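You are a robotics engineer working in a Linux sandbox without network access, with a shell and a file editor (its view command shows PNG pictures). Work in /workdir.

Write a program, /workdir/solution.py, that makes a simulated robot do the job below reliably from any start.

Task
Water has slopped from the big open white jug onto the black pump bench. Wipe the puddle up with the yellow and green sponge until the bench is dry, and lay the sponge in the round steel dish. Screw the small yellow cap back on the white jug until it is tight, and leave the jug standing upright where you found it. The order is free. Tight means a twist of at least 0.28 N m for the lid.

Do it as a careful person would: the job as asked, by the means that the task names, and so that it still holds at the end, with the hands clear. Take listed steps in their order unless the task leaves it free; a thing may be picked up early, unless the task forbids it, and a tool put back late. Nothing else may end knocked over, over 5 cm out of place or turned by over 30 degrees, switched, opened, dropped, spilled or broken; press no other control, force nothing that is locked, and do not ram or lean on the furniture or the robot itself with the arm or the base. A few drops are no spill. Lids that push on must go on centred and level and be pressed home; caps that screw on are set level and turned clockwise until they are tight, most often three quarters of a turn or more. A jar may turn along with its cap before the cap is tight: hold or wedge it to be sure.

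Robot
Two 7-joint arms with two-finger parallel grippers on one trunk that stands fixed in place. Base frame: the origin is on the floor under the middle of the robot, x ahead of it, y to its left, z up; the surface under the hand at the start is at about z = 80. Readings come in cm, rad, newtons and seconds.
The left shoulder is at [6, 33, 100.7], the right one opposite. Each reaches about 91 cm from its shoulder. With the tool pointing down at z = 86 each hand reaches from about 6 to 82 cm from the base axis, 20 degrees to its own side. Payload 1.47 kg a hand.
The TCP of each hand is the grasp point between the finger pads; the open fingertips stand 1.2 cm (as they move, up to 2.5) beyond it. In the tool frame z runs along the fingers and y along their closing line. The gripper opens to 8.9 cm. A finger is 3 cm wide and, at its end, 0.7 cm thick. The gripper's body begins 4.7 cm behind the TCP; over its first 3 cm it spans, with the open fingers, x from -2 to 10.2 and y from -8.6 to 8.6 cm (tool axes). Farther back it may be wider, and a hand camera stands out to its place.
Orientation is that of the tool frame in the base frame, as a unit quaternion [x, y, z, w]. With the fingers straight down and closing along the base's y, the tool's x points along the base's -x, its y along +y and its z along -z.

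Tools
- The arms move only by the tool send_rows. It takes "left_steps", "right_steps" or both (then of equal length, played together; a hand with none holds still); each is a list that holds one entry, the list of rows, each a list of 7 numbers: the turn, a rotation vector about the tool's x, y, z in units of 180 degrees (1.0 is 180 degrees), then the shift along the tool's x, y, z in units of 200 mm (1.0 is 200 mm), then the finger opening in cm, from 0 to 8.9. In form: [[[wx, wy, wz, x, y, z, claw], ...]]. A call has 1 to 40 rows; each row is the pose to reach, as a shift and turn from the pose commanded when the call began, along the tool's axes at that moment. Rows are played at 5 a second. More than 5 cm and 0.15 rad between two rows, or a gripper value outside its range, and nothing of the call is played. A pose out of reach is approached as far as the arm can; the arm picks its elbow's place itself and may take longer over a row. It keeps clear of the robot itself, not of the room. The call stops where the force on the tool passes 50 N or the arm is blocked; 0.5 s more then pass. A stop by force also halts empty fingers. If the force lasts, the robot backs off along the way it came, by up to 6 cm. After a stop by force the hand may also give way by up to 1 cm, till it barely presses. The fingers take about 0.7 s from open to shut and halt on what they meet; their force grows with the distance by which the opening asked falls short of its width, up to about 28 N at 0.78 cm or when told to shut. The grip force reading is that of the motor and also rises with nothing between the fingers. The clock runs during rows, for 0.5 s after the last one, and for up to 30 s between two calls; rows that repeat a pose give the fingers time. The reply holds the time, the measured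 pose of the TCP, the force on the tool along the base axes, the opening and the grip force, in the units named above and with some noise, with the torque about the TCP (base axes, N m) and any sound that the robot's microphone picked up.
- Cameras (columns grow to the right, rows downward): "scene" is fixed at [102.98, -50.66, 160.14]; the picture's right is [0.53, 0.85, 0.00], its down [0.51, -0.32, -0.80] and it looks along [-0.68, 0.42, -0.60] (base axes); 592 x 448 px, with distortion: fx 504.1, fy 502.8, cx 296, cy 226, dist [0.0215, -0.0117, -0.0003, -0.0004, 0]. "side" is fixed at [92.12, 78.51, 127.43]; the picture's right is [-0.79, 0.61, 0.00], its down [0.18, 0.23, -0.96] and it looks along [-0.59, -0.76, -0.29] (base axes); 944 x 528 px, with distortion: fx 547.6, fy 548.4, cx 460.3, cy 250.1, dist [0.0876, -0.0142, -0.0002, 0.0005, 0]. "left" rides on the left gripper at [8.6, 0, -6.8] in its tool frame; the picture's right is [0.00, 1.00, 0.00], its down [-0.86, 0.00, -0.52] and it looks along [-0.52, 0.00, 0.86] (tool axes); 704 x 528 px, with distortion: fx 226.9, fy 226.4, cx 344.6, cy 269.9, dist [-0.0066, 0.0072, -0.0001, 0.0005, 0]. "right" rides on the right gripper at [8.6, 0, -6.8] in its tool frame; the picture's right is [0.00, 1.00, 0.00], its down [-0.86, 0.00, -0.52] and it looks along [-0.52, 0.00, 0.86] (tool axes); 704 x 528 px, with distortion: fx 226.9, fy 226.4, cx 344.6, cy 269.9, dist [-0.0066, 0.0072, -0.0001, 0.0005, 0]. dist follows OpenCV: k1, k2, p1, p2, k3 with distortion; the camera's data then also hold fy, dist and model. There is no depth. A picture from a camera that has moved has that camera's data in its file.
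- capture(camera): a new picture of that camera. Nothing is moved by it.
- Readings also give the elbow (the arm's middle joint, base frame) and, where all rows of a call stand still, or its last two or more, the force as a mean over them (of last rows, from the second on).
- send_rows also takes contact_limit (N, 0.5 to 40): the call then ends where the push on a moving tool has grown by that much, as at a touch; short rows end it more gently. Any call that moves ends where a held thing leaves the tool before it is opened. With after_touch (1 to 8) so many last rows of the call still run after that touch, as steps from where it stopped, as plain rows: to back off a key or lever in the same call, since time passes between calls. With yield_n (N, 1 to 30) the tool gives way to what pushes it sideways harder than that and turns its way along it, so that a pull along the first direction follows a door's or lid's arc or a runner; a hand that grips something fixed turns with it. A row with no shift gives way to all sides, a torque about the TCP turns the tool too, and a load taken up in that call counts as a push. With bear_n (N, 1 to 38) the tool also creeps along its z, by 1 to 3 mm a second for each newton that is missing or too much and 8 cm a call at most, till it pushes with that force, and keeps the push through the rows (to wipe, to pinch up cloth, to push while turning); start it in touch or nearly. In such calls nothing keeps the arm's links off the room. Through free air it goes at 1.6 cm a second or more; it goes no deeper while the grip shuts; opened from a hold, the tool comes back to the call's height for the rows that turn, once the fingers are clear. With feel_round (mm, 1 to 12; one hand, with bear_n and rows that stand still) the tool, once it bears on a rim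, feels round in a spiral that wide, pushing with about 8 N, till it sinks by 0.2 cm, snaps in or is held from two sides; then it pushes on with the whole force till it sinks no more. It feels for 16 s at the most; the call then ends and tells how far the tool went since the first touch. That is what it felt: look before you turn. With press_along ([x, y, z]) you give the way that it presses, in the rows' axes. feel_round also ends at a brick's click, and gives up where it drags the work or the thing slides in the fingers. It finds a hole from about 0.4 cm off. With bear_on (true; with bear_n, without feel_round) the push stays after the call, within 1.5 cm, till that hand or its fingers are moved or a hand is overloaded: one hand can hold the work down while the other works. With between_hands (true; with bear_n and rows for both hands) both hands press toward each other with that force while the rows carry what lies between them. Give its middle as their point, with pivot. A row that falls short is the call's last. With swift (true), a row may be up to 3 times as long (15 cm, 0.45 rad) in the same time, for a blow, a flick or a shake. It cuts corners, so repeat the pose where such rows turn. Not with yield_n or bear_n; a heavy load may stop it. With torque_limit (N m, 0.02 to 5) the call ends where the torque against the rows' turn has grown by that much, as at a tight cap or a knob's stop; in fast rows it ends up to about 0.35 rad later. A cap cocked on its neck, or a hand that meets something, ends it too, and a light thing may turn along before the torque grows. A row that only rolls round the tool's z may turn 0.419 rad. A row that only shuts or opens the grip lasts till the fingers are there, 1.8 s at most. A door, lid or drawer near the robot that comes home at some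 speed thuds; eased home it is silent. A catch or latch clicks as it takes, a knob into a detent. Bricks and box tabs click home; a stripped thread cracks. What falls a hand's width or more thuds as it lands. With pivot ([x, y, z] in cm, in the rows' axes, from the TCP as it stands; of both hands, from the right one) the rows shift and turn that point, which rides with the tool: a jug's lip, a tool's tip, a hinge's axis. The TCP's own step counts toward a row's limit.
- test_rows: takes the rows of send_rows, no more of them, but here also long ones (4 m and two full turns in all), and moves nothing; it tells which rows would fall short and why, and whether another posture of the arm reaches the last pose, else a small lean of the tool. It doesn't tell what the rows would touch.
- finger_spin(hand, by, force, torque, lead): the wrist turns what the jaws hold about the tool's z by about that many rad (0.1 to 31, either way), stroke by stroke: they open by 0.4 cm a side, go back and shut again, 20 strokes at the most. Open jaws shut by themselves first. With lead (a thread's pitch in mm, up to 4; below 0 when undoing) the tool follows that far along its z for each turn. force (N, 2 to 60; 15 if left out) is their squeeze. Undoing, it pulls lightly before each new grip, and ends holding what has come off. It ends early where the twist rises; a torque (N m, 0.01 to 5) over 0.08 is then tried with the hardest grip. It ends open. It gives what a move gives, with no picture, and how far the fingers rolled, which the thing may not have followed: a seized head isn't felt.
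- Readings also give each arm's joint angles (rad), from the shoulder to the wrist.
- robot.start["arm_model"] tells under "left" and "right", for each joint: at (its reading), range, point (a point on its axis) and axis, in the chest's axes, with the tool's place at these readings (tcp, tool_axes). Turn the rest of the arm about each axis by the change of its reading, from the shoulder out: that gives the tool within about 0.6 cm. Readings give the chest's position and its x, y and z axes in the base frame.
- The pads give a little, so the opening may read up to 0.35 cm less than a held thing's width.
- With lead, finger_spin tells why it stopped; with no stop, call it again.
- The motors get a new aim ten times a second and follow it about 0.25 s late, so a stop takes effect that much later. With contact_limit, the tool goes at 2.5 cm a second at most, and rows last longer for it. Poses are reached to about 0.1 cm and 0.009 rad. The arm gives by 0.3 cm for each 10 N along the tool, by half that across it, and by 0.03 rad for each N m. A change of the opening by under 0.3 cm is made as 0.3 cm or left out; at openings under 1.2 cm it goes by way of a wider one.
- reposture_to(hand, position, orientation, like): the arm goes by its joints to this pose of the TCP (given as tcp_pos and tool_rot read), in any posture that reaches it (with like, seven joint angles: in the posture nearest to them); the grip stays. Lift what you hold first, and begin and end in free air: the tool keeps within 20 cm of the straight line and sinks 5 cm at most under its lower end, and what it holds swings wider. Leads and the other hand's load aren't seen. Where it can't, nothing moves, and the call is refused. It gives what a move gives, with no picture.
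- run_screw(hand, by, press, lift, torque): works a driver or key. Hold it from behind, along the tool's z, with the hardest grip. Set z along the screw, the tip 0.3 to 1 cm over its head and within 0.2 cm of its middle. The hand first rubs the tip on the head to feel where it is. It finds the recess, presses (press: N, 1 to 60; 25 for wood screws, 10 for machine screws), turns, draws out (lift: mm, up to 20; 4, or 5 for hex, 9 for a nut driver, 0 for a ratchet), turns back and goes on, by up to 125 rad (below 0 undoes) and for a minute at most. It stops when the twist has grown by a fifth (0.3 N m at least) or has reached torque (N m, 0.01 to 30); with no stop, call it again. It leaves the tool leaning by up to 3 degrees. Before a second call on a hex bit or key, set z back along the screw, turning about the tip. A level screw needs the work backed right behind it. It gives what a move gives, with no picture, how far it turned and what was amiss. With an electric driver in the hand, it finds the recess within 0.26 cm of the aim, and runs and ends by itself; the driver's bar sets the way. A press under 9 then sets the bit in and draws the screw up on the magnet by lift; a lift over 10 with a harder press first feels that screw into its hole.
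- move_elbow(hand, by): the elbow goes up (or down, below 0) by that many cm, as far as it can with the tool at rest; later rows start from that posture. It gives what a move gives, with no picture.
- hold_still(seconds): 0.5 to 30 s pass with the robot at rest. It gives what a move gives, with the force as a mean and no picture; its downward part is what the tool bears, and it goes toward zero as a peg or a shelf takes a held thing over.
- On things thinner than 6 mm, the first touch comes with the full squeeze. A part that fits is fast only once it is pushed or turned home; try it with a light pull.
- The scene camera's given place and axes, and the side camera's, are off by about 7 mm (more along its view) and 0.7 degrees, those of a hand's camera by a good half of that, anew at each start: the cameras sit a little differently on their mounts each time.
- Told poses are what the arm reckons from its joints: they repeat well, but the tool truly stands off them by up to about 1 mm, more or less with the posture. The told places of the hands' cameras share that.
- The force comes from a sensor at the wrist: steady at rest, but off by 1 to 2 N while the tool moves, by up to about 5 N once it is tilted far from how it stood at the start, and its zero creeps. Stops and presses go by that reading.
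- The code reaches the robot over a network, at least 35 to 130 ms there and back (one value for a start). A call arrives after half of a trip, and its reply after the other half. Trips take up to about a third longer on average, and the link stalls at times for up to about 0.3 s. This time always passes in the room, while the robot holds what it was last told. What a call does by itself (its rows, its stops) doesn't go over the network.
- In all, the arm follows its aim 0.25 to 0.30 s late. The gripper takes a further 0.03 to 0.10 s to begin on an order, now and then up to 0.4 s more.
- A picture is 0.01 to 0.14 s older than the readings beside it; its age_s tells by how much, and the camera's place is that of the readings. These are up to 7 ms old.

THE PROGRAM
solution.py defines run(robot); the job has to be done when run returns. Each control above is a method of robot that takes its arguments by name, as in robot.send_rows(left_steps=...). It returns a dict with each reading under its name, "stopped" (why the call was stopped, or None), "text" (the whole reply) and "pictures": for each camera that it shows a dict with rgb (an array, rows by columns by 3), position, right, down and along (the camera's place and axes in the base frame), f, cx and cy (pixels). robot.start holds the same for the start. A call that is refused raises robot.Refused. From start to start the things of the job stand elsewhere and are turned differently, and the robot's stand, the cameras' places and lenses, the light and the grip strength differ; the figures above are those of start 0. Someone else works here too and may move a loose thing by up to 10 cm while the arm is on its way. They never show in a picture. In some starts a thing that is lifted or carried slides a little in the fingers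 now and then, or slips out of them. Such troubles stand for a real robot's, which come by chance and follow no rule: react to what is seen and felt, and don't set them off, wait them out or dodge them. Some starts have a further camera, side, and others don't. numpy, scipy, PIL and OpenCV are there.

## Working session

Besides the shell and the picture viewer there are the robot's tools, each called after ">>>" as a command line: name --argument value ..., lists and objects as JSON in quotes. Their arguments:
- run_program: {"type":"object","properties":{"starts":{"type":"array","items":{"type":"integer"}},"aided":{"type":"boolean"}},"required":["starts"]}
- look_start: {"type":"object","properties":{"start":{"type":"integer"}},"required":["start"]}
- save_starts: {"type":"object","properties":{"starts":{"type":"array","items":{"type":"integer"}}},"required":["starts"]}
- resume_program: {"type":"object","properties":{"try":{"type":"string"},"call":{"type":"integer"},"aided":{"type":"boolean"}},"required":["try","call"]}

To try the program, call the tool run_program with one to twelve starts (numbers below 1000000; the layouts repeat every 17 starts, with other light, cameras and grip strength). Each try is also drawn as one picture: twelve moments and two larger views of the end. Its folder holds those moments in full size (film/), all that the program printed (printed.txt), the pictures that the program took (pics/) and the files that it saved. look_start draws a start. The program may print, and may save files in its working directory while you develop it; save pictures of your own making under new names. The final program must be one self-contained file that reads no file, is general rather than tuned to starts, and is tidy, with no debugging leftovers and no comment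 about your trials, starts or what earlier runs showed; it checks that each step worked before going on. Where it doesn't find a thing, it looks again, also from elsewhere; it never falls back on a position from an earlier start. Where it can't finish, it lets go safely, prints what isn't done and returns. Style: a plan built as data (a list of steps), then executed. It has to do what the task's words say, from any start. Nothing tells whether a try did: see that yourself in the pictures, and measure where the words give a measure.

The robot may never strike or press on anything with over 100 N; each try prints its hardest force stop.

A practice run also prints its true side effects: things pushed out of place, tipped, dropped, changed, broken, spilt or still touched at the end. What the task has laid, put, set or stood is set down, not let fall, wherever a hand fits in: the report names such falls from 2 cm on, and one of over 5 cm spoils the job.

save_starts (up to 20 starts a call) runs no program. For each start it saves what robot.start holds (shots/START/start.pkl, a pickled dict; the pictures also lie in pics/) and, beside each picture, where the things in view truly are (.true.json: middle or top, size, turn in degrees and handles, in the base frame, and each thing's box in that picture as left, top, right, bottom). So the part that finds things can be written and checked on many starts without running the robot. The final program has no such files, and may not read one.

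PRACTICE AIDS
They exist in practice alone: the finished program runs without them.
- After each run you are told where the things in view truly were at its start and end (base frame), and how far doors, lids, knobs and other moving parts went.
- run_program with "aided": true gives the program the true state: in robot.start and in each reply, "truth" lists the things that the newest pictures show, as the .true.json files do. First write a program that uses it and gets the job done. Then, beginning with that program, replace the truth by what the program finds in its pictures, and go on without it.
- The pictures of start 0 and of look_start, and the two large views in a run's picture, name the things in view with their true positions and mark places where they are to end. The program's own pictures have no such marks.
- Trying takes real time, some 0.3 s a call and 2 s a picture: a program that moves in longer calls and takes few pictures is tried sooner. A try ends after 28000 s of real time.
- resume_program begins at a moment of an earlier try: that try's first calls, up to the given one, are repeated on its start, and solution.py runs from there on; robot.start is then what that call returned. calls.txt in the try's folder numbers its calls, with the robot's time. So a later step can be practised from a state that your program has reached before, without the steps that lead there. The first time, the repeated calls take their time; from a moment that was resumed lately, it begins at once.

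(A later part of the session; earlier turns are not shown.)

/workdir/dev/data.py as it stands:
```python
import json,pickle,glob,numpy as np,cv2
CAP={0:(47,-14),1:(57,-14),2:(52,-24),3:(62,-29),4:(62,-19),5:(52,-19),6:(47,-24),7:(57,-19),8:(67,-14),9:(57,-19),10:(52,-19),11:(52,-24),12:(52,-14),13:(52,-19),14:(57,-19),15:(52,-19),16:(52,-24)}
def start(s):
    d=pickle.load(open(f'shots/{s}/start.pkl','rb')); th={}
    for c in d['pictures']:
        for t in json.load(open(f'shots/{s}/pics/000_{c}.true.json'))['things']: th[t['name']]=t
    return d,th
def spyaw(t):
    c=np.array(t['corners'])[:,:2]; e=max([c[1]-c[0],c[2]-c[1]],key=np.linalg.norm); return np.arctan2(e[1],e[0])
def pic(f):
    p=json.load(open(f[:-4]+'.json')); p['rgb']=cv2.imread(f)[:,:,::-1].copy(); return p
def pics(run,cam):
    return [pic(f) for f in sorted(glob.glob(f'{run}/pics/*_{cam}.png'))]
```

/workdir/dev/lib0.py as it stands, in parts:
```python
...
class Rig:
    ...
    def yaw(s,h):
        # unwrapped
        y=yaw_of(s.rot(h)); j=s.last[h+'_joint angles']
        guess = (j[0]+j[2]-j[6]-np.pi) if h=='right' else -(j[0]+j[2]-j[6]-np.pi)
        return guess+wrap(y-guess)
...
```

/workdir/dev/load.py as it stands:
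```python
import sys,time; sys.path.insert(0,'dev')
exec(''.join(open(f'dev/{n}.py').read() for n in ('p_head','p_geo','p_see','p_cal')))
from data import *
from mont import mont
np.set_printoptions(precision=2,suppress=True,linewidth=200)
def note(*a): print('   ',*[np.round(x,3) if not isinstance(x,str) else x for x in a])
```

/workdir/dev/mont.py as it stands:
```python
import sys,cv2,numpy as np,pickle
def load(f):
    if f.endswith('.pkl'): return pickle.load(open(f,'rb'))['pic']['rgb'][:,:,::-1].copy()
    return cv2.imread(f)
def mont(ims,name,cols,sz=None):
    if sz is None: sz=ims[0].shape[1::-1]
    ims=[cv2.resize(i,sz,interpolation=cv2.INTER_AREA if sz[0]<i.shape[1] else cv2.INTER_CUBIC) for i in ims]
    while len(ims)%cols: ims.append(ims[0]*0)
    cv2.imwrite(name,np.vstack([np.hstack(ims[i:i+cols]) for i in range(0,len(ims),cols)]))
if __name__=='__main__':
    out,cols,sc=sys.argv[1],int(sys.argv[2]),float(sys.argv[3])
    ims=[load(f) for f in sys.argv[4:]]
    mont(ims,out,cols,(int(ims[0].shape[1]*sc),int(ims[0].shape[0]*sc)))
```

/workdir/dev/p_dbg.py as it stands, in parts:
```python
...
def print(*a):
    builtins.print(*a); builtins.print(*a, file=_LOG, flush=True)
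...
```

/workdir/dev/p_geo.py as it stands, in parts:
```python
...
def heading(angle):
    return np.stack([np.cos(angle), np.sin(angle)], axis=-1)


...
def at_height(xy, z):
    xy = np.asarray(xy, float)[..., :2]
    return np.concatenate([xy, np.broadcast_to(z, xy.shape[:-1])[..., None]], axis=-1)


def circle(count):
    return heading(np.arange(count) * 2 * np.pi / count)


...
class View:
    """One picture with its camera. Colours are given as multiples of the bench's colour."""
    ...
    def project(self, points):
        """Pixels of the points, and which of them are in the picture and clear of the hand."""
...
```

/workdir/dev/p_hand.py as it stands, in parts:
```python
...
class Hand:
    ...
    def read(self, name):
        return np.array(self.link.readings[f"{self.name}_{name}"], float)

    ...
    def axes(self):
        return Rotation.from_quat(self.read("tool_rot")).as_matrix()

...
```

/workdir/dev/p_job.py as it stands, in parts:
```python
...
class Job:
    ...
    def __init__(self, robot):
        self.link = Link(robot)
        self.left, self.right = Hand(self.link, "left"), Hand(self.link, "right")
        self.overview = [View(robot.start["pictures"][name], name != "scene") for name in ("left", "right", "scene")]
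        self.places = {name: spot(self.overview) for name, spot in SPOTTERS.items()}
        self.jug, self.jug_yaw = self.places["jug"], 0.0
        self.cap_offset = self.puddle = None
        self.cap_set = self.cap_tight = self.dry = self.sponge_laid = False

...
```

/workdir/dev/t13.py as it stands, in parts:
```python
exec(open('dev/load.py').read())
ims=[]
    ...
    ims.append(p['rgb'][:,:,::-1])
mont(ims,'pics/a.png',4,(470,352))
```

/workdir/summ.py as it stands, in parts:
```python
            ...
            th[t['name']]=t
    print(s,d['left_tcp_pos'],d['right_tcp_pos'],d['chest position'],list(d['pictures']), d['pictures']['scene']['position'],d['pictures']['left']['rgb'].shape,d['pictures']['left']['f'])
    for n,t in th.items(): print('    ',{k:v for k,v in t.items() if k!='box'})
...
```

>>> run_program --starts '[2,3,4,5,6,7]' --aided true

```text
start 2: the program crashed; ended at 99 s after 62 calls; force stops 0; side effects: water jug/cap is still touched; sponge was laid on the spill, not wiped over it; picture: runs/011_start2/film.png
truly, at the start (base frame, cm): sponge middle [43.0, -18.6, 81.6]; steel parts dish middle [53.1, 29.5, 82.1], turned -129.0 degrees; water jug middle [43.7, -45.7, 93.4], turned 52.0 degrees
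truly, at the end (base frame, cm): sponge middle [43.0, -18.6, 81.6]; steel parts dish middle [53.1, 29.5, 82.1], turned -129.0 degrees; water jug middle [41.8, -44.7, 93.5], turned 46.0 degrees; lid middle [42.0, -44.9, 106.1], turned 150.0 degrees; nut driver middle [62.8, -32.8, 81.6], turned 94.0 degrees; pump outlet clamp screw middle [73.4, -50.6, 85.5], turned to 630.0 degrees (shut 0.0, open 720.0); timber offcut middle [74.0, -61.4, 81.8], turned 90.0 degrees
truly, parts that move: pump outlet clamp screw turns from 0 (shut) to 720 (open) degrees: 630 at the start, 630 to 630 on the way, 630 at the end; gauge coupler first cam lever turns from 0 (shut) to 125 (open) degrees: 0 at the start, 0 to 0 on the way, 0 at the end; gauge coupler second cam lever turns from 0 (shut) to 125 (open) degrees: 0 at the start, 0 to 0 on the way, 0 at the end; test valve lever turns from 0 (shut) to 90 (open) degrees: 0 at the start, 0 to 0 on the way, 0 at the end; spare clamp screw turns from 0 (shut) to 720 (open) degrees: 0 at the start, 0 to 0 on the way, 0 at the end; dust cap second cam lever turns from 0 (shut) to 125 (open) degrees: -0 at the start, -0 to -0 on the way, -0 at the end; dust cap first cam lever turns from 0 (shut) to 125 (open) degrees: -0 at the start, -0 to -0 on the way, -0 at the end; gauge needle turns from 0 (shut) to 270 (open) degrees: 0 at the start, 0 to 0 on the way, 0 at the end
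TROUBLE out of range
Traceback (most recent call last):
  File "solution.py", line 903, in run
    step()
    ~~~~^^
  File "solution.py", line 783, in screw_cap
    raise Trouble("out of range")
<run_path>.Trouble: out of range

During handling of the above exception, another exception occurred:

Traceback (most recent call last):
  File "solution.py", line 908, in run
    hand.rise(HIGH_Z)
    ~~~~~~~~~^^^^^^^^
  File "solution.py", line 578, in rise
    self.move(self.place, z, step=step)
    ~~~~~~~~~^^^^^^^^^^^^^^^^^^^^^^^^^^
  File "solution.py", line 573, in move
    self.follow(spread([self.pose, [*xy[:2], z, self.yaw if yaw is None else yaw]], step))
    ~~~~~~~~~~~^^^^^^^^^^^^^^^^^^^^^^^^^^^^^^^^^^^^^^^^^^^^^^^^^^^^^^^^^^^^^^^^^^^^^^^^^^^
  File "solution.py", line 570, in follow
    raise Trouble(f"the {self.name} hand did not reach {np.round(poses[-1][:3], 1)}: {stopped}")
<run_path>.Trouble: the right hand did not reach [ 43.8 -45.5 112.8]: stopped in row 4 (right hand): the arm was blocked; the commanded pose is now the measured one

start 3: the program ran to its end; ended at 125 s after 76 calls; force stops 0; side effects: water jug/cap is still touched; picture: runs/011_start3/film.png
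truly, at the start (base frame, cm): sponge middle [53.1, -15.5, 81.6]; steel parts dish middle [54.8, 43.7, 82.1], turned -81.0 degrees; water jug middle [51.3, -43.4, 93.4], turned -39.0 degrees
truly, at the end (base frame, cm): sponge middle [55.1, 43.9, 83.0]; steel parts dish middle [54.8, 43.7, 82.1], turned -81.0 degrees; water jug middle [51.3, -43.4, 93.4], turned -39.0 degrees; lid middle [28.0, -40.0, 123.0], turned 139.0 degrees
truly, parts that move: gauge coupler first cam lever turns from 0 (shut) to 125 (open) degrees: 0 at the start, 0 to 0 on the way, 0 at the end; gauge coupler second cam lever turns from 0 (shut) to 125 (open) degrees: 0 at the start, 0 to 0 on the way, 0 at the end; test valve lever turns from 0 (shut) to 90 (open) degrees: 0 at the start, 0 to 0 on the way, 0 at the end; pump outlet clamp screw turns from 0 (shut) to 720 (open) degrees: 630 at the start, 630 to 630 on the way, 630 at the end; spare clamp screw turns from 0 (shut) to 720 (open) degrees: 0 at the start, 0 to 0 on the way, 0 at the end; dust cap second cam lever turns from 0 (shut) to 125 (open) degrees: -0 at the start, -0 to -0 on the way, -0 at the end; dust cap first cam lever turns from 0 (shut) to 125 (open) degrees: -0 at the start, -0 to -0 on the way, -0 at the end; gauge needle turns from 0 (shut) to 270 (open) degrees: 0 at the start, 0 to 0 on the way, 0 at the end
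TROUBLE the cap did not go on the neck
END False True True 125.4

start 4: the program crashed; ended at 33 s after 16 calls; force stops 0; side effects: sponge was laid on the spill, not wiped over it; picture: runs/011_start4/film.png
truly, at the start (base frame, cm): sponge middle [53.3, -14.2, 81.6]; steel parts dish middle [55.4, 41.7, 82.1], turned 131.0 degrees; water jug middle [51.7, -30.0, 93.4], turned -10.0 degrees
truly, at the end (base frame, cm): sponge middle [53.3, -14.2, 81.6]; steel parts dish middle [55.4, 41.7, 82.1], turned 131.0 degrees; water jug middle [51.7, -30.0, 93.4], turned -10.0 degrees; lid middle [60.6, -18.7, 81.1], turned 89.0 degrees; nut driver middle [72.8, -27.8, 81.6], turned 94.0 degrees; gauge needle middle [73.3, -3.1, 85.5], turned to 0.0 degrees (shut 0.0, open 270.0); gauge coupler first cam lever middle [71.0, -5.9, 81.8], turned to 0.0 degrees (shut 0.0, open 125.0); test valve lever middle [71.6, 1.5, 84.5], turned to 0.0 degrees (shut 0.0, open 90.0); gauge coupler second cam lever middle [76.0, -5.7, 81.8], turned to 0.0 degrees (shut 0.0, open 125.0); gauge coupler middle [73.2, -1.0, 82.7], turned -177.0 degrees; pump outlet clamp screw middle [83.4, -45.6, 85.5], turned to 630.0 degrees (shut 0.0, open 720.0); hose clamp middle [82.2, 6.1, 80.9], turned -170.0 degrees; spare clamp screw middle [85.7, 2.9, 80.9], turned to 0.0 degrees (shut 0.0, open 720.0); hose clamp middle [87.1, 1.7, 80.9], turned 100.0 degrees
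truly, parts that move: gauge coupler first cam lever turns from 0 (shut) to 125 (open) degrees: 0 at the start, 0 to 0 on the way, 0 at the end; test valve lever turns from 0 (shut) to 90 (open) degrees: 0 at the start, 0 to 0 on the way, 0 at the end; gauge coupler second cam lever turns from 0 (shut) to 125 (open) degrees: 0 at the start, 0 to 0 on the way, 0 at the end; spare clamp screw turns from 0 (shut) to 720 (open) degrees: 0 at the start, 0 to 0 on the way, 0 at the end; dust cap second cam lever turns from 0 (shut) to 125 (open) degrees: -0 at the start, -0 to -0 on the way, -0 at the end; dust cap first cam lever turns from 0 (shut) to 125 (open) degrees: -0 at the start, -0 to -0 on the way, -0 at the end; pump outlet clamp screw turns from 0 (shut) to 720 (open) degrees: 630 at the start, 630 to 630 on the way, 630 at the end; gauge needle turns from 0 (shut) to 270 (open) degrees: 0 at the start, 0 to 0 on the way, 0 at the end
TROUBLE the fingers did not close on the cap
Traceback (most recent call last):
  File "solution.py", line 903, in run
    step()
    ~~~~^^
  File "solution.py", line 743, in pick_cap
    raise Trouble("the fingers did not close on the cap")
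<run_path>.Trouble: the fingers did not close on the cap

During handling of the above exception, another exception occurred:

Traceback (most recent call last):
  File "solution.py", line 908, in run
    hand.rise(HIGH_Z)
    ~~~~~~~~~^^^^^^^^
  File "solution.py", line 578, in rise
    self.move(self.place, z, step=step)
    ~~~~~~~~~^^^^^^^^^^^^^^^^^^^^^^^^^^
  File "solution.py", line 573, in move
    self.follow(spread([self.pose, [*xy[:2], z, self.yaw if yaw is None else yaw]], step))
    ~~~~~~~~~~~^^^^^^^^^^^^^^^^^^^^^^^^^^^^^^^^^^^^^^^^^^^^^^^^^^^^^^^^^^^^^^^^^^^^^^^^^^^
  File "solution.py", line 570, in follow
    raise Trouble(f"the {self.name} hand did not reach {np.round(poses[-1][:3], 1)}: {stopped}")
<run_path>.Trouble: the right hand did not reach [ 62.5 -19.  112.8]: None

start 5: the program ran to its end; ended at 101 s after 54 calls; force stops 0; side effects: none; picture: runs/011_start5/film.png
truly, at the start (base frame, cm): sponge middle [51.8, -8.2, 81.6]; steel parts dish middle [47.2, 36.3, 82.1], turned 143.0 degrees; water jug middle [45.0, -51.0, 93.4], turned 161.0 degrees
truly, at the end (base frame, cm): sponge middle [47.4, 36.5, 83.0]; steel parts dish middle [47.2, 36.3, 82.1], turned 143.0 degrees; water jug middle [45.0, -51.0, 93.4], turned 161.0 degrees
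truly, parts that move: pump outlet clamp screw turns from 0 (shut) to 720 (open) degrees: 630 at the start, 630 to 630 on the way, 630 at the end; gauge coupler first cam lever turns from 0 (shut) to 125 (open) degrees: 0 at the start, 0 to 0 on the way, 0 at the end; gauge coupler second cam lever turns from 0 (shut) to 125 (open) degrees: 0 at the start, 0 to 0 on the way, 0 at the end; test valve lever turns from 0 (shut) to 90 (open) degrees: 0 at the start, 0 to 0 on the way, 0 at the end; spare clamp screw turns from 0 (shut) to 720 (open) degrees: 0 at the start, 0 to 0 on the way, 0 at the end; dust cap second cam lever turns from 0 (shut) to 125 (open) degrees: -0 at the start, -0 to -0 on the way, -0 at the end; dust cap first cam lever turns from 0 (shut) to 125 (open) degrees: -0 at the start, -0 to -0 on the way, -0 at the end; spare clamp screw turns from 0 (shut) to 720 (open) degrees: 0 at the start, 0 to 0 on the way, 0 at the end
TROUBLE the right hand did not reach [ 48.9 -43.3 116.3]: stopped in row 15 (right hand): the held thing left the tool; the commanded pose is now the measured one
END False True True 100.6

start 6: the program crashed; ended at 92 s after 60 calls; force stops 0; side effects: water jug/cap is still touched; sponge was laid on the spill, not wiped over it; picture: runs/011_start6/film.png
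truly, at the start (base frame, cm): sponge middle [32.1, -17.9, 81.6]; steel parts dish middle [49.0, 28.9, 82.1], turned -40.0 degrees; water jug middle [42.0, -39.3, 93.4], turned 117.0 degrees; test valve lever middle [56.6, -3.5, 84.5], turned to 0.0 degrees (shut 0.0, open 90.0); battery plug middle [63.5, 23.7, 89.3], turned 90.0 degrees; dust cap second cam lever middle [54.9, 9.8, 81.8], turned to -0.0 degrees (shut 0.0, open 125.0); dust cap middle [57.5, 10.1, 81.8], turned -10.0 degrees; dust cap first cam lever middle [59.9, 8.9, 81.8], turned to -0.0 degrees (shut 0.0, open 125.0); battery lead middle [69.4, 34.3, 98.7]; gauge coupler middle [58.2, -6.0, 82.7], turned -177.0 degrees
truly, at the end (base frame, cm): sponge middle [32.1, -17.9, 81.6]; steel parts dish middle [49.0, 28.9, 82.1], turned -40.0 degrees; water jug middle [39.1, -38.4, 93.7], turned 109.0 degrees; lid middle [39.8, -38.7, 106.4], turned -118.0 degrees; nut driver middle [57.8, -32.8, 81.6], turned 94.0 degrees; pump outlet clamp screw middle [68.4, -50.6, 85.5], turned to 630.0 degrees (shut 0.0, open 720.0); gauge coupler first cam lever middle [55.9, -10.9, 81.8], turned to 0.0 degrees (shut 0.0, open 125.0); gauge coupler second cam lever middle [61.0, -10.7, 81.8], turned to 0.0 degrees (shut 0.0, open 125.0)
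truly, parts that move: test valve lever turns from 0 (shut) to 90 (open) degrees: 0 at the start, 0 to 0 on the way, 0 at the end; dust cap second cam lever turns from 0 (shut) to 125 (open) degrees: -0 at the start, -0 to -0 on the way, -0 at the end; dust cap first cam lever turns from 0 (shut) to 125 (open) degrees: -0 at the start, -0 to -0 on the way, -0 at the end; pump outlet clamp screw turns from 0 (shut) to 720 (open) degrees: 630 at the start, 630 to 630 on the way, 630 at the end; gauge coupler first cam lever turns from 0 (shut) to 125 (open) degrees: 0 at the start, 0 to 0 on the way, 0 at the end; gauge coupler second cam lever turns from 0 (shut) to 125 (open) degrees: 0 at the start, 0 to 0 on the way, 0 at the end; spare clamp screw turns from 0 (shut) to 720 (open) degrees: 0 at the start, 0 to 0 on the way, 0 at the end; spare clamp screw turns from 0 (shut) to 720 (open) degrees: 0 at the start, 0 to 0 on the way, 0 at the end
TROUBLE out of range
Traceback (most recent call last):
  File "solution.py", line 903, in run
    step()
    ~~~~^^
  File "solution.py", line 783, in screw_cap
    raise Trouble("out of range")
<run_path>.Trouble: out of range

During handling of the above exception, another exception occurred:

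Traceback (most recent call last):
  File "solution.py", line 908, in run
    hand.rise(HIGH_Z)
    ~~~~~~~~~^^^^^^^^
  File "solution.py", line 578, in rise
    self.move(self.place, z, step=step)
    ~~~~~~~~~^^^^^^^^^^^^^^^^^^^^^^^^^^
  File "solution.py", line 573, in move
    self.follow(spread([self.pose, [*xy[:2], z, self.yaw if yaw is None else yaw]], step))
    ~~~~~~~~~~~^^^^^^^^^^^^^^^^^^^^^^^^^^^^^^^^^^^^^^^^^^^^^^^^^^^^^^^^^^^^^^^^^^^^^^^^^^^
  File "solution.py", line 570, in follow
    raise Trouble(f"the {self.name} hand did not reach {np.round(poses[-1][:3], 1)}: {stopped}")
<run_path>.Trouble: the right hand did not reach [ 42.1 -39.1 112.8]: stopped in row 4 (right hand): the arm was blocked; the commanded pose is now the measured one

start 7: the program crashed; ended at 97 s after 56 calls; force stops 0; side effects: water jug/cap is still touched; sponge was laid on the spill, not wiped over it; picture: runs/011_start7/film.png
truly, at the start (base frame, cm): sponge middle [56.1, -6.0, 81.6]; steel parts dish middle [60.2, 32.1, 82.1], turned -38.0 degrees; water jug middle [47.0, -44.3, 93.4], turned 132.0 degrees
truly, at the end (base frame, cm): sponge middle [56.1, -6.0, 81.6]; steel parts dish middle [60.2, 32.1, 82.1], turned -38.0 degrees; water jug middle [44.9, -43.5, 93.7], turned 127.0 degrees; lid middle [45.5, -43.5, 106.3], turned 150.0 degrees; nut driver middle [67.8, -27.8, 81.6], turned 94.0 degrees; pump outlet clamp screw middle [78.4, -45.6, 85.5], turned to 630.0 degrees (shut 0.0, open 720.0); timber offcut middle [79.0, -56.4, 81.8], turned 90.0 degrees
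truly, parts that move: pump outlet clamp screw turns from 0 (shut) to 720 (open) degrees: 630 at the start, 630 to 630 on the way, 630 at the end; gauge coupler first cam lever turns from 0 (shut) to 125 (open) degrees: 0 at the start, 0 to 0 on the way, 0 at the end; gauge coupler second cam lever turns from 0 (shut) to 125 (open) degrees: 0 at the start, 0 to 0 on the way, 0 at the end; test valve lever turns from 0 (shut) to 90 (open) degrees: 0 at the start, 0 to 0 on the way, 0 at the end; spare clamp screw turns from 0 (shut) to 720 (open) degrees: 0 at the start, 0 to 0 on the way, 0 at the end; spare clamp screw turns from 0 (shut) to 720 (open) degrees: 0 at the start, 0 to 0 on the way, 0 at the end; dust cap second cam lever turns from 0 (shut) to 125 (open) degrees: -0 at the start, -0 to -0 on the way, -0 at the end; gauge needle turns from 0 (shut) to 270 (open) degrees: 0 at the start, 0 to 0 on the way, 0 at the end
TROUBLE out of range
Traceback (most recent call last):
  File "solution.py", line 903, in run
    step()
    ~~~~^^
  File "solution.py", line 783, in screw_cap
    raise Trouble("out of range")
<run_path>.Trouble: out of range

During handling of the above exception, another exception occurred:

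Traceback (most recent call last):
  File "solution.py", line 908, in run
    hand.rise(HIGH_Z)
    ~~~~~~~~~^^^^^^^^
  File "solution.py", line 578, in rise
    self.move(self.place, z, step=step)
    ~~~~~~~~~^^^^^^^^^^^^^^^^^^^^^^^^^^
  File "solution.py", line 573, in move
    self.follow(spread([self.pose, [*xy[:2], z, self.yaw if yaw is None else yaw]], step))
    ~~~~~~~~~~~^^^^^^^^^^^^^^^^^^^^^^^^^^^^^^^^^^^^^^^^^^^^^^^^^^^^^^^^^^^^^^^^^^^^^^^^^^^
  File "solution.py", line 570, in follow
    raise Trouble(f"the {self.name} hand did not reach {np.round(poses[-1][:3], 1)}: {stopped}")
<run_path>.Trouble: the right hand did not reach [ 47.3 -44.  112.8]: stopped in row 4 (right hand): the arm was blocked; the commanded pose is now the measured one
```

```bash
cd /workdir; for s in 2 3 4 5; do echo "##### $s"; sed '/outline_puddle/q' runs/011_start$s/log.txt | cut -c1-200 | sed "s/('steel[^)]*)//; s/('sponge[^)]*)//" | awk '/^twist/{n++; if(n>12&&n%4)next}1'; done
```

```text
##### 2
places [ 43.2 -48. ] [ 51.6 -24.8] [ 42.8 -19.2] [48.8 -1.2] [52.8 28.8]
== measure_jug 0.0
  [3] pic right [39.86, -56.08, 116.25]   ('water ', [43.7, -45.7, 93.4], 52.0, 0)
mouth [ 43.39  -45.181] 1.0 1.962 0.847
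  [5] pic right [40.79, -53.27, 116.36]
mouth [ 43.372 -45.054] 1.0 1.895 0.944
  [7] pic right [45.95, -36.83, 116.35] ('lid', [52.0, -24.0, 81.1], 90.0, 0)
mouth [ 44.02  -46.036] 1.0 1.936 0.917
jug yaw 36.669
== pick_cap 14.2
  [9] pic right [51.58, -24.79, 104.01]
cap [ 51.268 -24.019] 2.522 0.958
cap yaw -0.349 1.5 4.995
  [11] pic right [51.37, -24.03, 88.99]
mount right [ 0.446 -0.07   0.484 -0.009  0.003 -0.002]
cap [ 51.892 -23.932] 2.429 1.0
mouth [ 43.727 -45.513] 1.0 1.845 0.958
mouth [ 43.645 -45.549] 1.0 1.881 0.903
width 4.72 28.0 [ 51.92 -23.86  82.75] [ 0.339  0.204 -0.147  2.227  0.054  0.714 -2.644]
  [15] pic right [51.92, -23.86, 82.75] ('lid', [52.0, -23.9, 81.1], 90.0, 0)
held [0.033 0.002 2.731] 0.175
  [17] pic right [51.87, -23.86, 92.05] ('lid', [52.0, -23.9, 90.4], 90.0, 0)
held [-0.046 -0.01   2.822] 0.397
== set_cap 31.5
  [20] pic right [46.84, -37.96, 116.37] ('lid', [46.9, -37.9, 114.7], 176.0, 0)
mouth [ 43.69  -45.694] 1.0 1.843 0.806
held [-0.094 -0.01   2.807] 0.119
  [22] pic right [40.91, -53.81, 116.23] ('lid', [40.9, -54.0, 114.6], -4.0, 0)
mouth [ 43.735 -45.599] 1.0 1.848 0.875
held [-0.098 -0.046  2.841] 0.128
jug [ 43.713 -45.647]
  [25] t=53.9 stopped in row 11 (right hand): the force on the tool changed by as much as was asked; the commanded pose now lies on the row's line, as far along as 
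set 1.0 [ 43.7  -45.66 108.  ] [0.4 0.7 0. ] [ 0.   -0.01  0.03]
  [26] pic right [43.7, -45.66, 108.0] ('water ', [43.8, -45.7, 93.4], 52.0, 0) ('lid', [43.8, -45.7, 106.3], 63.0, 0)
== screw_cap 53.9
twist 0.0 0.03 [ 43.7  -45.66 108.  ] [0.4 0.7 0. ]
twist 0.797 0.05 [ 43.74 -45.63 107.94] [-1.4  1.8  9.7]
twist 1.597 0.05 [ 43.79 -45.64 107.89] [0.3 0.7 9.1]
twist 2.403 0.06 [ 43.83 -45.68 107.84] [-0.1  1.4 10.5]
twist 3.202 0.03 [ 43.8  -45.72 107.79] [ 1.9 -1.9 10.4]
twist 4.002 0.03 [ 43.77 -45.75 107.72] [ 0.2 -0.7  9.1]
  [32] t=71.3 stopped in row 7 (right hand): the torque grew by the amount asked; the commanded pose is now the measured one
twist 4.404 -0.23 [ 43.75 -45.75 107.7 ] [ 0.5 -0.2  0.3]
  [33] t=72.2 stopped in row 3 (right hand): the torque grew by the amount asked; the commanded pose is now the measured one
twist 4.437 -0.31 [ 43.75 -45.75 107.69] [0.2 0.2 0.5]
  [34] t=73.2 stopped in row 2 (right hand): the torque grew by the amount asked; the commanded pose is now the measured one
twist 4.463 -0.34 [ 43.75 -45.75 107.69] [0.9 0.5 0. ]
  [35] t=74.1 stopped in row 2 (right hand): the torque grew by the amount asked; the commanded pose is now the measured one
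twist 4.491 -0.36 [ 43.75 -45.76 107.69] [0.1 0.5 0.6]
  [36] t=75.1 stopped in row 2 (right hand): the torque grew by the amount asked; the commanded pose is now the measured one
twist 4.505 -0.37 [ 43.74 -45.76 107.69] [0.3 0.2 0.6]
  [37] t=76.0 stopped in row 2 (right hand): the torque grew by the amount asked; the commanded pose is now the measured one
twist 4.523 -0.39 [ 43.74 -45.76 107.69] [0.5 0.3 0. ]
  [38] t=76.9 stopped in row 2 (right hand): the torque grew by the amount asked; the commanded pose is now the measured one
  [39] t=77.8 stopped in row 2 (right hand): the torque grew by the amount asked; the commanded pose is now the measured one
  [40] t=78.8 stopped in row 2 (right hand): the torque grew by the amount asked; the commanded pose is now the measured one
  [41] t=79.7 stopped in row 2 (right hand): the torque grew by the amount asked; the commanded pose is now the measured one
twist 4.577 -0.39 [ 43.73 -45.74 107.69] [0.5 0.1 0.2]
  [42] t=80.6 stopped in row 2 (right hand): the torque grew by the amount asked; the commanded pose is now the measured one
  [43] t=81.5 stopped in row 2 (right hand): the torque grew by the amount asked; the commanded pose is now the measured one
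  [44] t=82.5 stopped in row 2 (right hand): the torque grew by the amount asked; the commanded pose is now the measured one
  [45] t=83.4 stopped in row 2 (right hand): the torque grew by the amount asked; the commanded pose is now the measured one
twist 4.626 -0.42 [ 43.72 -45.72 107.68] [0.6 0.5 0. ]
  [46] t=84.3 stopped in row 2 (right hand): the torque grew by the amount asked; the commanded pose is now the measured one
  [47] t=85.2 stopped in row 2 (right hand): the torque grew by the amount asked; the commanded pose is now the measured one
  [48] t=86.2 stopped in row 2 (right hand): the torque grew by the amount asked; the commanded pose is now the measured one
  [49] t=87.1 stopped in row 2 (right hand): the torque grew by the amount asked; the commanded pose is now the measured one
twist 4.677 -0.43 [ 43.71 -45.67 107.68] [1.3 0.5 0. ]
  [50] t=88.0 stopped in row 2 (right hand): the torque grew by the amount asked; the commanded pose is now the measured one
  [51] t=89.0 stopped in row 2 (right hand): the torque grew by the amount asked; the commanded pose is now the measured one
  [52] t=89.9 stopped in row 2 (right hand): the torque grew by the amount asked; the commanded pose is now the measured one
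  [53] t=90.8 stopped in row 2 (right hand): the torque grew by the amount asked; the commanded pose is now the measured one
twist 4.719 -0.34 [ 43.73 -45.61 107.67] [0.6 0.3 0.6]
  [54] t=91.8 stopped in row 2 (right hand): the torque grew by the amount asked; the commanded pose is now the measured one
  [55] t=92.7 stopped in row 2 (right hand): the torque grew by the amount asked; the commanded pose is now the measured one
  [56] t=93.7 stopped in row 2 (right hand): the torque grew by the amount asked; the commanded pose is now the measured one
  [57] t=94.6 stopped in row 2 (right hand): the torque grew by the amount asked; the commanded pose is now the measured one
twist 4.766 -0.46 [ 43.75 -45.54 107.65] [0.4 0.9 0.3]
  [58] t=95.5 stopped in row 2 (right hand): the torque grew by the amount asked; the commanded pose is now the measured one
  [59] t=96.5 stopped in row 2 (right hand): the torque grew by the amount asked; the commanded pose is now the measured one
TROUBLE out of range
  [60] pic right [43.77, -45.5, 107.65] ('water ', [43.8, -45.5, 93.4], 44.0, 0) ('lid', [43.8, -45.5, 106.1], 148.0, 0)
  [61] pic left [29.99, 37.98, 122.04]
  [62] t=98.5 stopped in row 4 (right hand): the arm was blocked; the commanded pose is now the measured one
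##### 3
places [ 50.  -40.8] [ 62.  -28.4] [ 53.6 -14.8] [59.2 -4.4] [54.8 43.6]
== measure_jug 0.0
  [3] pic right [48.44, -49.32, 116.35]   ('water ', [51.3, -43.4, 93.4], -39.0, 0) ('lid', [62.0, -29.0, 81.1], 90.0
mouth [ 51.374 -43.123] 1.0 1.882 0.819
  [5] pic right [49.55, -51.55, 116.24]
mouth [ 51.508 -43.321] 1.0 1.858 0.958
  [7] pic right [53.41, -34.89, 116.38]
mouth [ 51.271 -43.427] 1.0 1.853 0.986
jug yaw 148.969
== pick_cap 13.7
  [9] pic right [61.94, -28.39, 103.96]
cap [ 62.065 -28.866] 2.471 0.972
cap yaw -1.396 1.5 4.988
  [11] pic right [62.21, -28.9, 89.01]
mount right [-0.178  0.037 -0.063 -0.004  0.004  0.   ]
cap [ 62.029 -28.999] 2.449 1.0
mouth [ 51.381 -43.352] 1.0 1.868 0.944
mouth [ 51.399 -43.4  ] 1.0 1.862 0.986
width 4.75 28.0 [ 62.03 -28.95  82.8 ] [ 0.888  0.74  -0.988  1.789  0.717  1.023 -2.129]
  [15] pic right [62.03, -28.95, 82.8] ('lid', [62.1, -29.0, 81.1], 90.0, 0)
held [-0.077  0.046  2.876] 0.199
  [17] pic right [62.02, -29.02, 91.98] ('lid', [62.1, -29.0, 90.3], 90.0, 0)
held [-0.121  0.04   2.884] 0.184
== set_cap 29.7
  [19] pic right [53.2, -35.06, 116.29] ('lid', [53.2, -35.0, 114.6], -109.0, 0)
mouth [ 51.38  -43.415] 1.0 1.864 1.0
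held [-0.138 -0.042  2.909] 0.234
  [21] pic right [49.45, -51.71, 116.4] ('lid', [49.5, -51.8, 114.7], 71.0, 0)
mouth [ 51.379 -43.398] 1.0 1.866 0.986
held [-0.155  0.085  2.922] 0.125
jug [ 51.379 -43.407]
  [24] t=48.7 stopped in row 6 (right hand): the force on the tool changed by as much as was asked; the commanded pose now lies on the row's line, as far along as t
set 1.0 [ 51.48 -43.4  109.53] [-0.3  0.1  0.5] [-0.02 -0.05  0.  ]
  [25] pic right [51.48, -43.4, 109.53] ('lid', [51.5, -43.4, 107.9], 139.0, 0)
TROUBLE the cap did not go on the neck
  [26] pic right [51.48, -43.4, 109.53]
  [27] pic left [29.99, 37.96, 122.01]
  [29] pic scene None ('lid', [51.4, -43.5, 111.2], 139.0, 0)
== outline_puddle 50.2
##### 4
places [ 50.4 -29.6] [ 62.  -19.2] [ 53.2 -14.4] [58.8  4.4] [55.2 41.2]
== measure_jug 0.0
  [3] pic right [51.06, -38.18, 116.33]   ('water ', [51.7, -30.0, 93.4], -10.0, 0) ('lid', [62.0, -19.0, 81.1], 90.0
mouth [ 51.479 -30.1  ] 1.0 1.85 0.889
  [5] pic right [50.99, -21.51, 116.33]
mouth [ 51.739 -29.939] 1.0 1.831 0.986
jug yaw 176.471
== pick_cap 12.2
  [7] pic right [61.98, -19.27, 104.03]
cap [ 61.863 -19.007] 2.423 0.986
cap yaw -1.745 1.5 1.827
  [9] pic right [61.92, -19.05, 88.96]
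mount right [ 0.085  0.148 -0.432 -0.002  0.     0.002]
cap [ 61.948 -19.137] 2.439 1.0
mouth [ 51.616 -30.044] 1.0 1.905 0.875
mouth [ 51.641 -30.008] 1.0 1.881 0.986
width 3.44 27.6 [ 62.44 -18.95  84.57] [ 0.494  0.52  -0.298  1.721  0.194  0.929 -1.283]
TROUBLE the fingers did not close on the cap
  [14] pic right [62.48, -18.99, 84.5] ('lid', [60.6, -18.7, 81.1], 89.0, 0)
  [15] pic left [29.99, 37.98, 122.0]
##### 5
places [ 45.2 -50.8] [ 51.6 -18.8] [51.6 -8. ] [48.4  4.8] [46.8 36.8]
== measure_jug 0.0
  [3] pic right [41.63, -58.65, 116.33]   ('water ', [45.0, -51.0, 93.4], 161.0, 0)
mouth [ 44.833 -51.012] 1.0 1.878 0.792
  [5] pic right [48.48, -43.26, 116.27] ('lid', [52.0, -19.0, 81.1], 90.0, 0)
mouth [ 45.313 -51.09 ] 1.0 1.901 0.819
jug yaw 160.428
== pick_cap 13.3
  [7] pic right [51.61, -18.82, 103.94]
cap [ 52.111 -19.245] 2.496 1.0
cap yaw -0.873 1.5 17.958
  [9] pic right [52.08, -19.16, 89.0]
mount right [ 0.245 -0.247 -0.049 -0.005  0.    -0.001]
cap [ 52.079 -19.015] 2.462 1.0
mouth [ 45.115 -50.977] 1.0 1.87 0.792
mouth [ 45.028 -51.121] 1.0 1.891 0.819
width 4.76 27.5 [ 52.02 -18.98  82.73] [ 0.777  0.267 -0.49   2.18   0.188  0.73  -2.105]
  [13] pic right [52.02, -18.98, 82.73]
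held [-0.047 -0.053  2.682] 0.178
  [15] pic right [52.07, -19.0, 92.02] ('lid', [52.0, -19.0, 90.4], 90.0, 0)
held [-0.07  -0.042  2.695] 0.122
== set_cap 32.9
  [16] t=36.5 stopped in row 15 (right hand): the held thing left the tool; the commanded pose is now the measured one heard: thud
TROUBLE the right hand did not reach [ 48.9 -43.3 116.3]: stopped in row 15 (right hand): the held thing left the tool; the commanded pose is now the measured one
  [17] pic right [51.14, -26.79, 113.87] ('lid', [58.5, -28.7, 81.1], 28.0, 0)
  [18] pic left [30.04, 38.02, 121.97]
  [19] pic scene None
== outline_puddle 36.5
```

```bash
cd /workdir; ls runs/011_start4/film runs/011_start4/pics; cat runs/011_start4/calls.txt | cut -c1-200 | tail -12; cat runs/011_start4/film/*.json 2>/dev/null | head -5
```

```text
runs/011_start4/film:
00_0s.png
01_6s.png
02_6s.png
03_12s.png
04_12s.png
05_18s.png
06_18s.png
07_24s.png
08_24s.png
09_29s.png
10_29s.png
11_33s.png

runs/011_start4/pics:
000_left.json
000_left.png
000_right.json
000_right.png
000_scene.json
000_scene.png
000_side.json
000_side.png
004_right.json
004_right.png
007_right.json
007_right.png
010_right.json
010_right.png
012_right.json
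012_right.png
019_right.json
019_right.png
020_left.json
020_left.png
5 12.2 s capture
6 17.9 s send_rows
7 18.1 s capture
8 19.9 s send_rows
9 20.1 s capture
10 21.8 s send_rows
11 24.3 s send_rows
12 26.7 s send_rows
13 29.3 s send_rows
14 29.5 s capture
15 29.6 s capture
16 32.7 s send_rows
```

View /workdir/runs/011_start4/film.png

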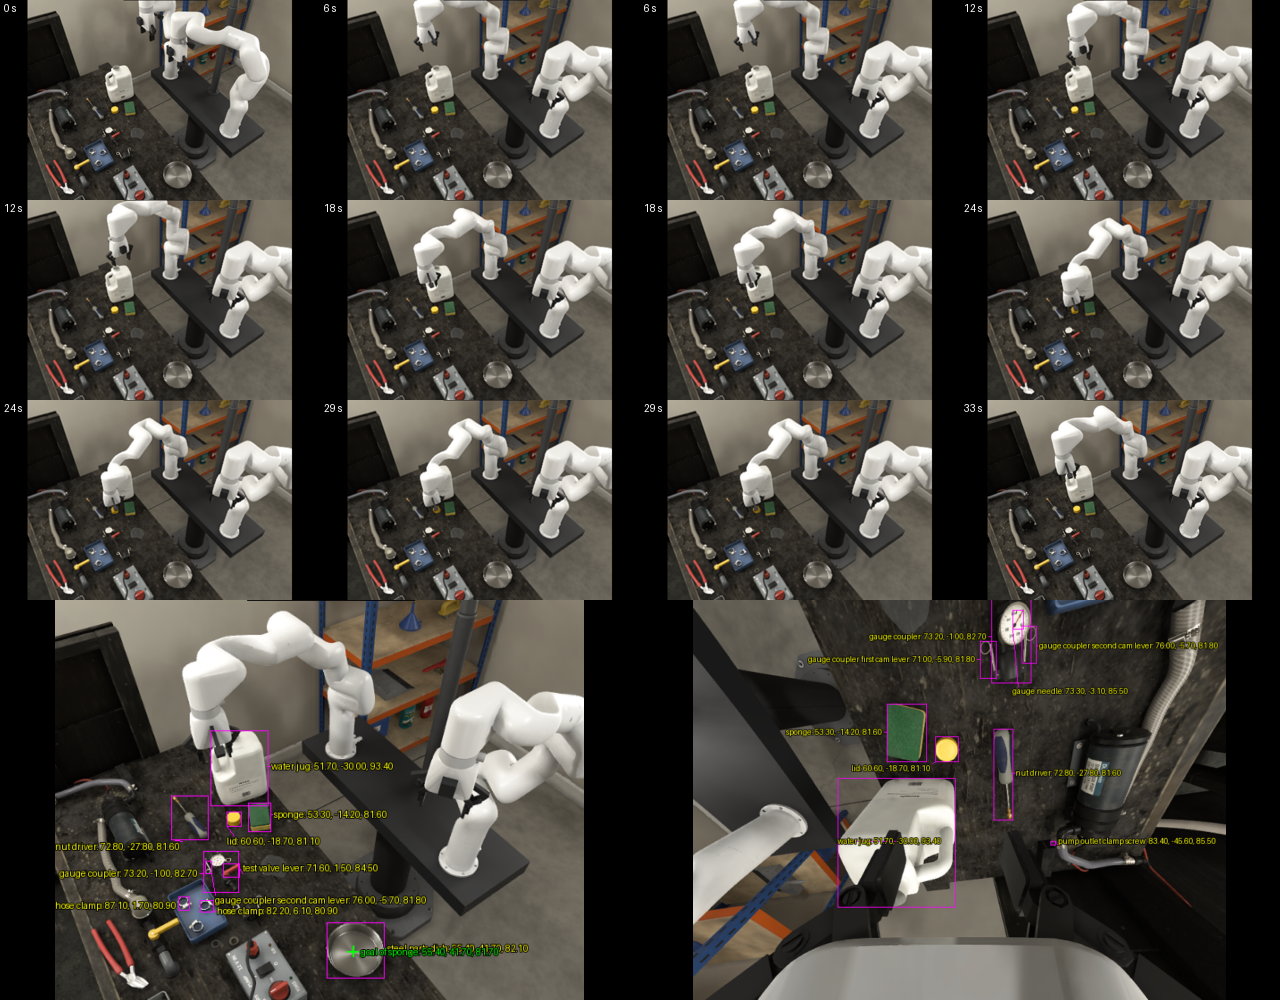

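```bash
cd /workdir; cat > dev/t14.py <<'E'
exec(open('dev/load.py').read())
def chain(model,q,chest):
    P=np.array(model['point']+[model['tcp']],float); A=np.array(model['axis'],float)
    for k in range(7):
        R=Rotation.from_rotvec(A[k]/np.linalg.norm(A[k])*(q[k]-model['at'][k]))
        P[k+1:]=P[k]+R.apply(P[k+1:]-P[k]); A[k+1:]=R.apply(A[k+1:]) if k<6 else A[k+1:]
    return P+chest,A
if __name__=='__main__':
  ims=[]
  for s in range(57):
    d,th=start(s)
    for cam in ('side','scene'):
        p=d['pictures'][cam]; v=View(p,False)
        for h in ('right','left'):
            P,A=chain(d['arm_model'][h],d[h+'_joint angles'],d['chest position'])
            pix,seen=v.project(P[3:]+[[0,0,8]]*5)
            if seen.all() and len(ims)<8:
                c=v.project(P[5])[0]; k=4
                x0,y0=int(c[0]-60),int(c[1]-45)
                im=cv2.warpAffine(p['rgb'][:,:,::-1],np.float32([[k,0,-k*x0],[0,k,-k*y0]]),(480,560),flags=cv2.INTER_CUBIC)
                def pt(X): return tuple(((v.project(X)[0]-[x0,y0])*k).astype(int).tolist())
                for a,b in zip(P[1:],P[2:]): cv2.line(im,pt(a),pt(b),(0,0,255),1)
                for t in range(-10,11,5): cv2.circle(im,pt(P[5]+t*A[5]),3,(255,0,0) if t>0 else (0,160,0),-1)
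                for t in range(0,36,5): cv2.circle(im,pt(P[5]-t*A[4]),3,(255,0,255),-1)
                cv2.putText(im,f'{s} {cam} {h} cos {A[5]@v.axes[:,2]:.2f}',(5,550),0,.6,(0,255,255),2)
                ims.append(im)
  print(len(ims)); mont(ims,'pics/a.png',4)
E
python dev/t14.py
```

```text
8
```

View /workdir/pics/a.png

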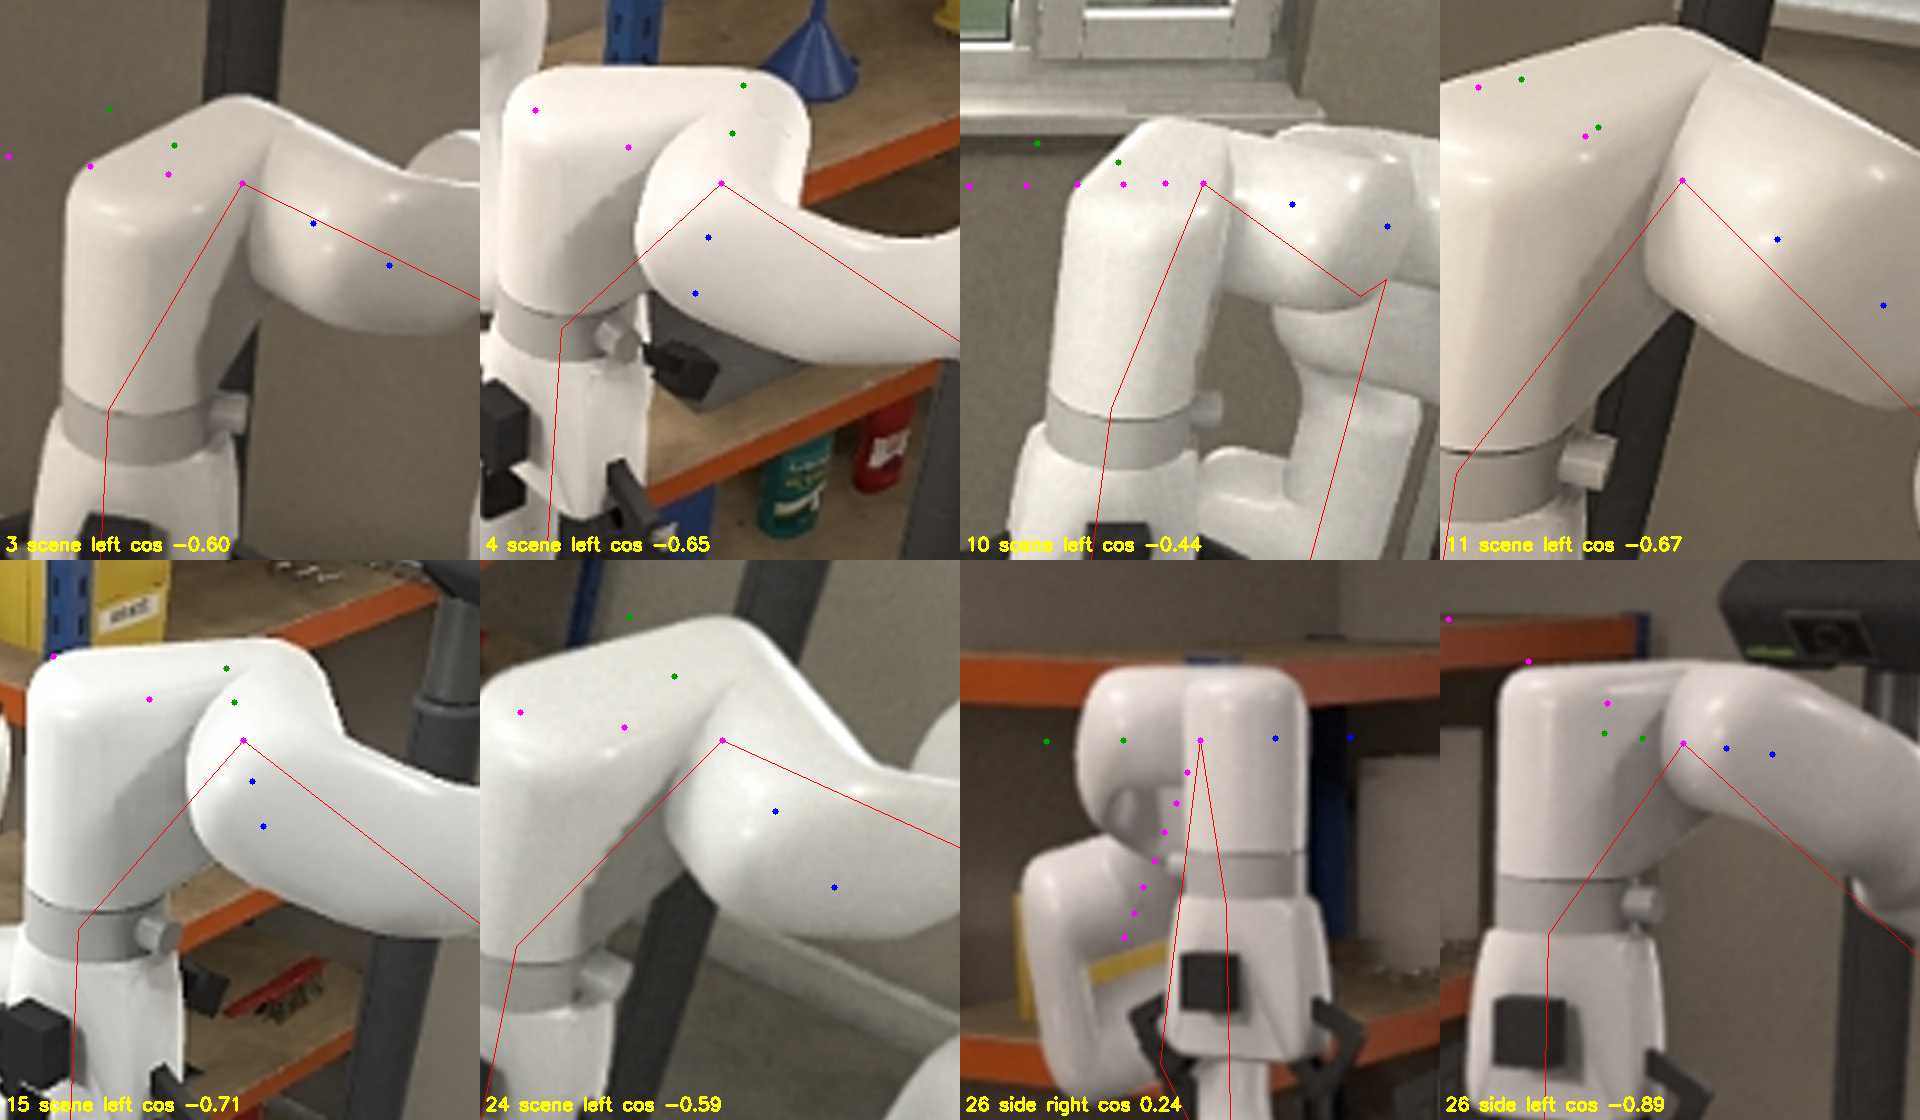

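```bash
cd /workdir; cat > dev/t15.py <<'E'
exec(open('dev/load.py').read())
C=[]
for s in range(57):
    d,th=start(s); J=th['water jug']; c=np.array(J['centre'][:2]); y=np.radians(J['yaw'])
    for cam in ('side','scene'):
        v=View(d['pictures'][cam],False); w=np.append(c,100)-v.place; dist=np.linalg.norm(w); w/=dist
        if v.project(np.array([[*c,109],[*c,80]]))[1].all(): C.append((abs(w[:2]@heading(y))+abs(w[2])*.7,abs(w[:2]@heading(y+np.pi/2))+abs(w[2])*.7,s,cam))
ims=[]
for key in (0,1):
  for *_,s,cam in sorted(C,key=lambda t:t[key])[:3]:
    d,th=start(s); J=th['water jug']; c=np.array(J['centre'][:2]); y=np.radians(J['yaw'])+key*np.pi/2
    p=d['pictures'][cam]; v=View(p,False)
    a=np.arange(-12,12,.08); z=np.arange(112,78,-.08)
    P=at_height(c+a[None,:,None]*heading(y)+0*z[:,None,None],z[:,None]+0*a)
    im=cv2.remap(p['rgb'],v.project(P)[0].astype(np.float32),None,cv2.INTER_CUBIC)[:,:,::-1].copy()
    for zz in (95,100,105): cv2.line(im,(0,int((112-zz)/.08)),(300,int((112-zz)/.08)),(0,0,255),1)
    for aa in (-10,-5,0,5,10): cv2.line(im,(int((aa+12)/.08),0),(int((aa+12)/.08),430),(255,0,0),1)
    ims.append(im)
mont(ims,'pics/a.png',6)
E
python dev/t15.py
```

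```text
(no output)
```

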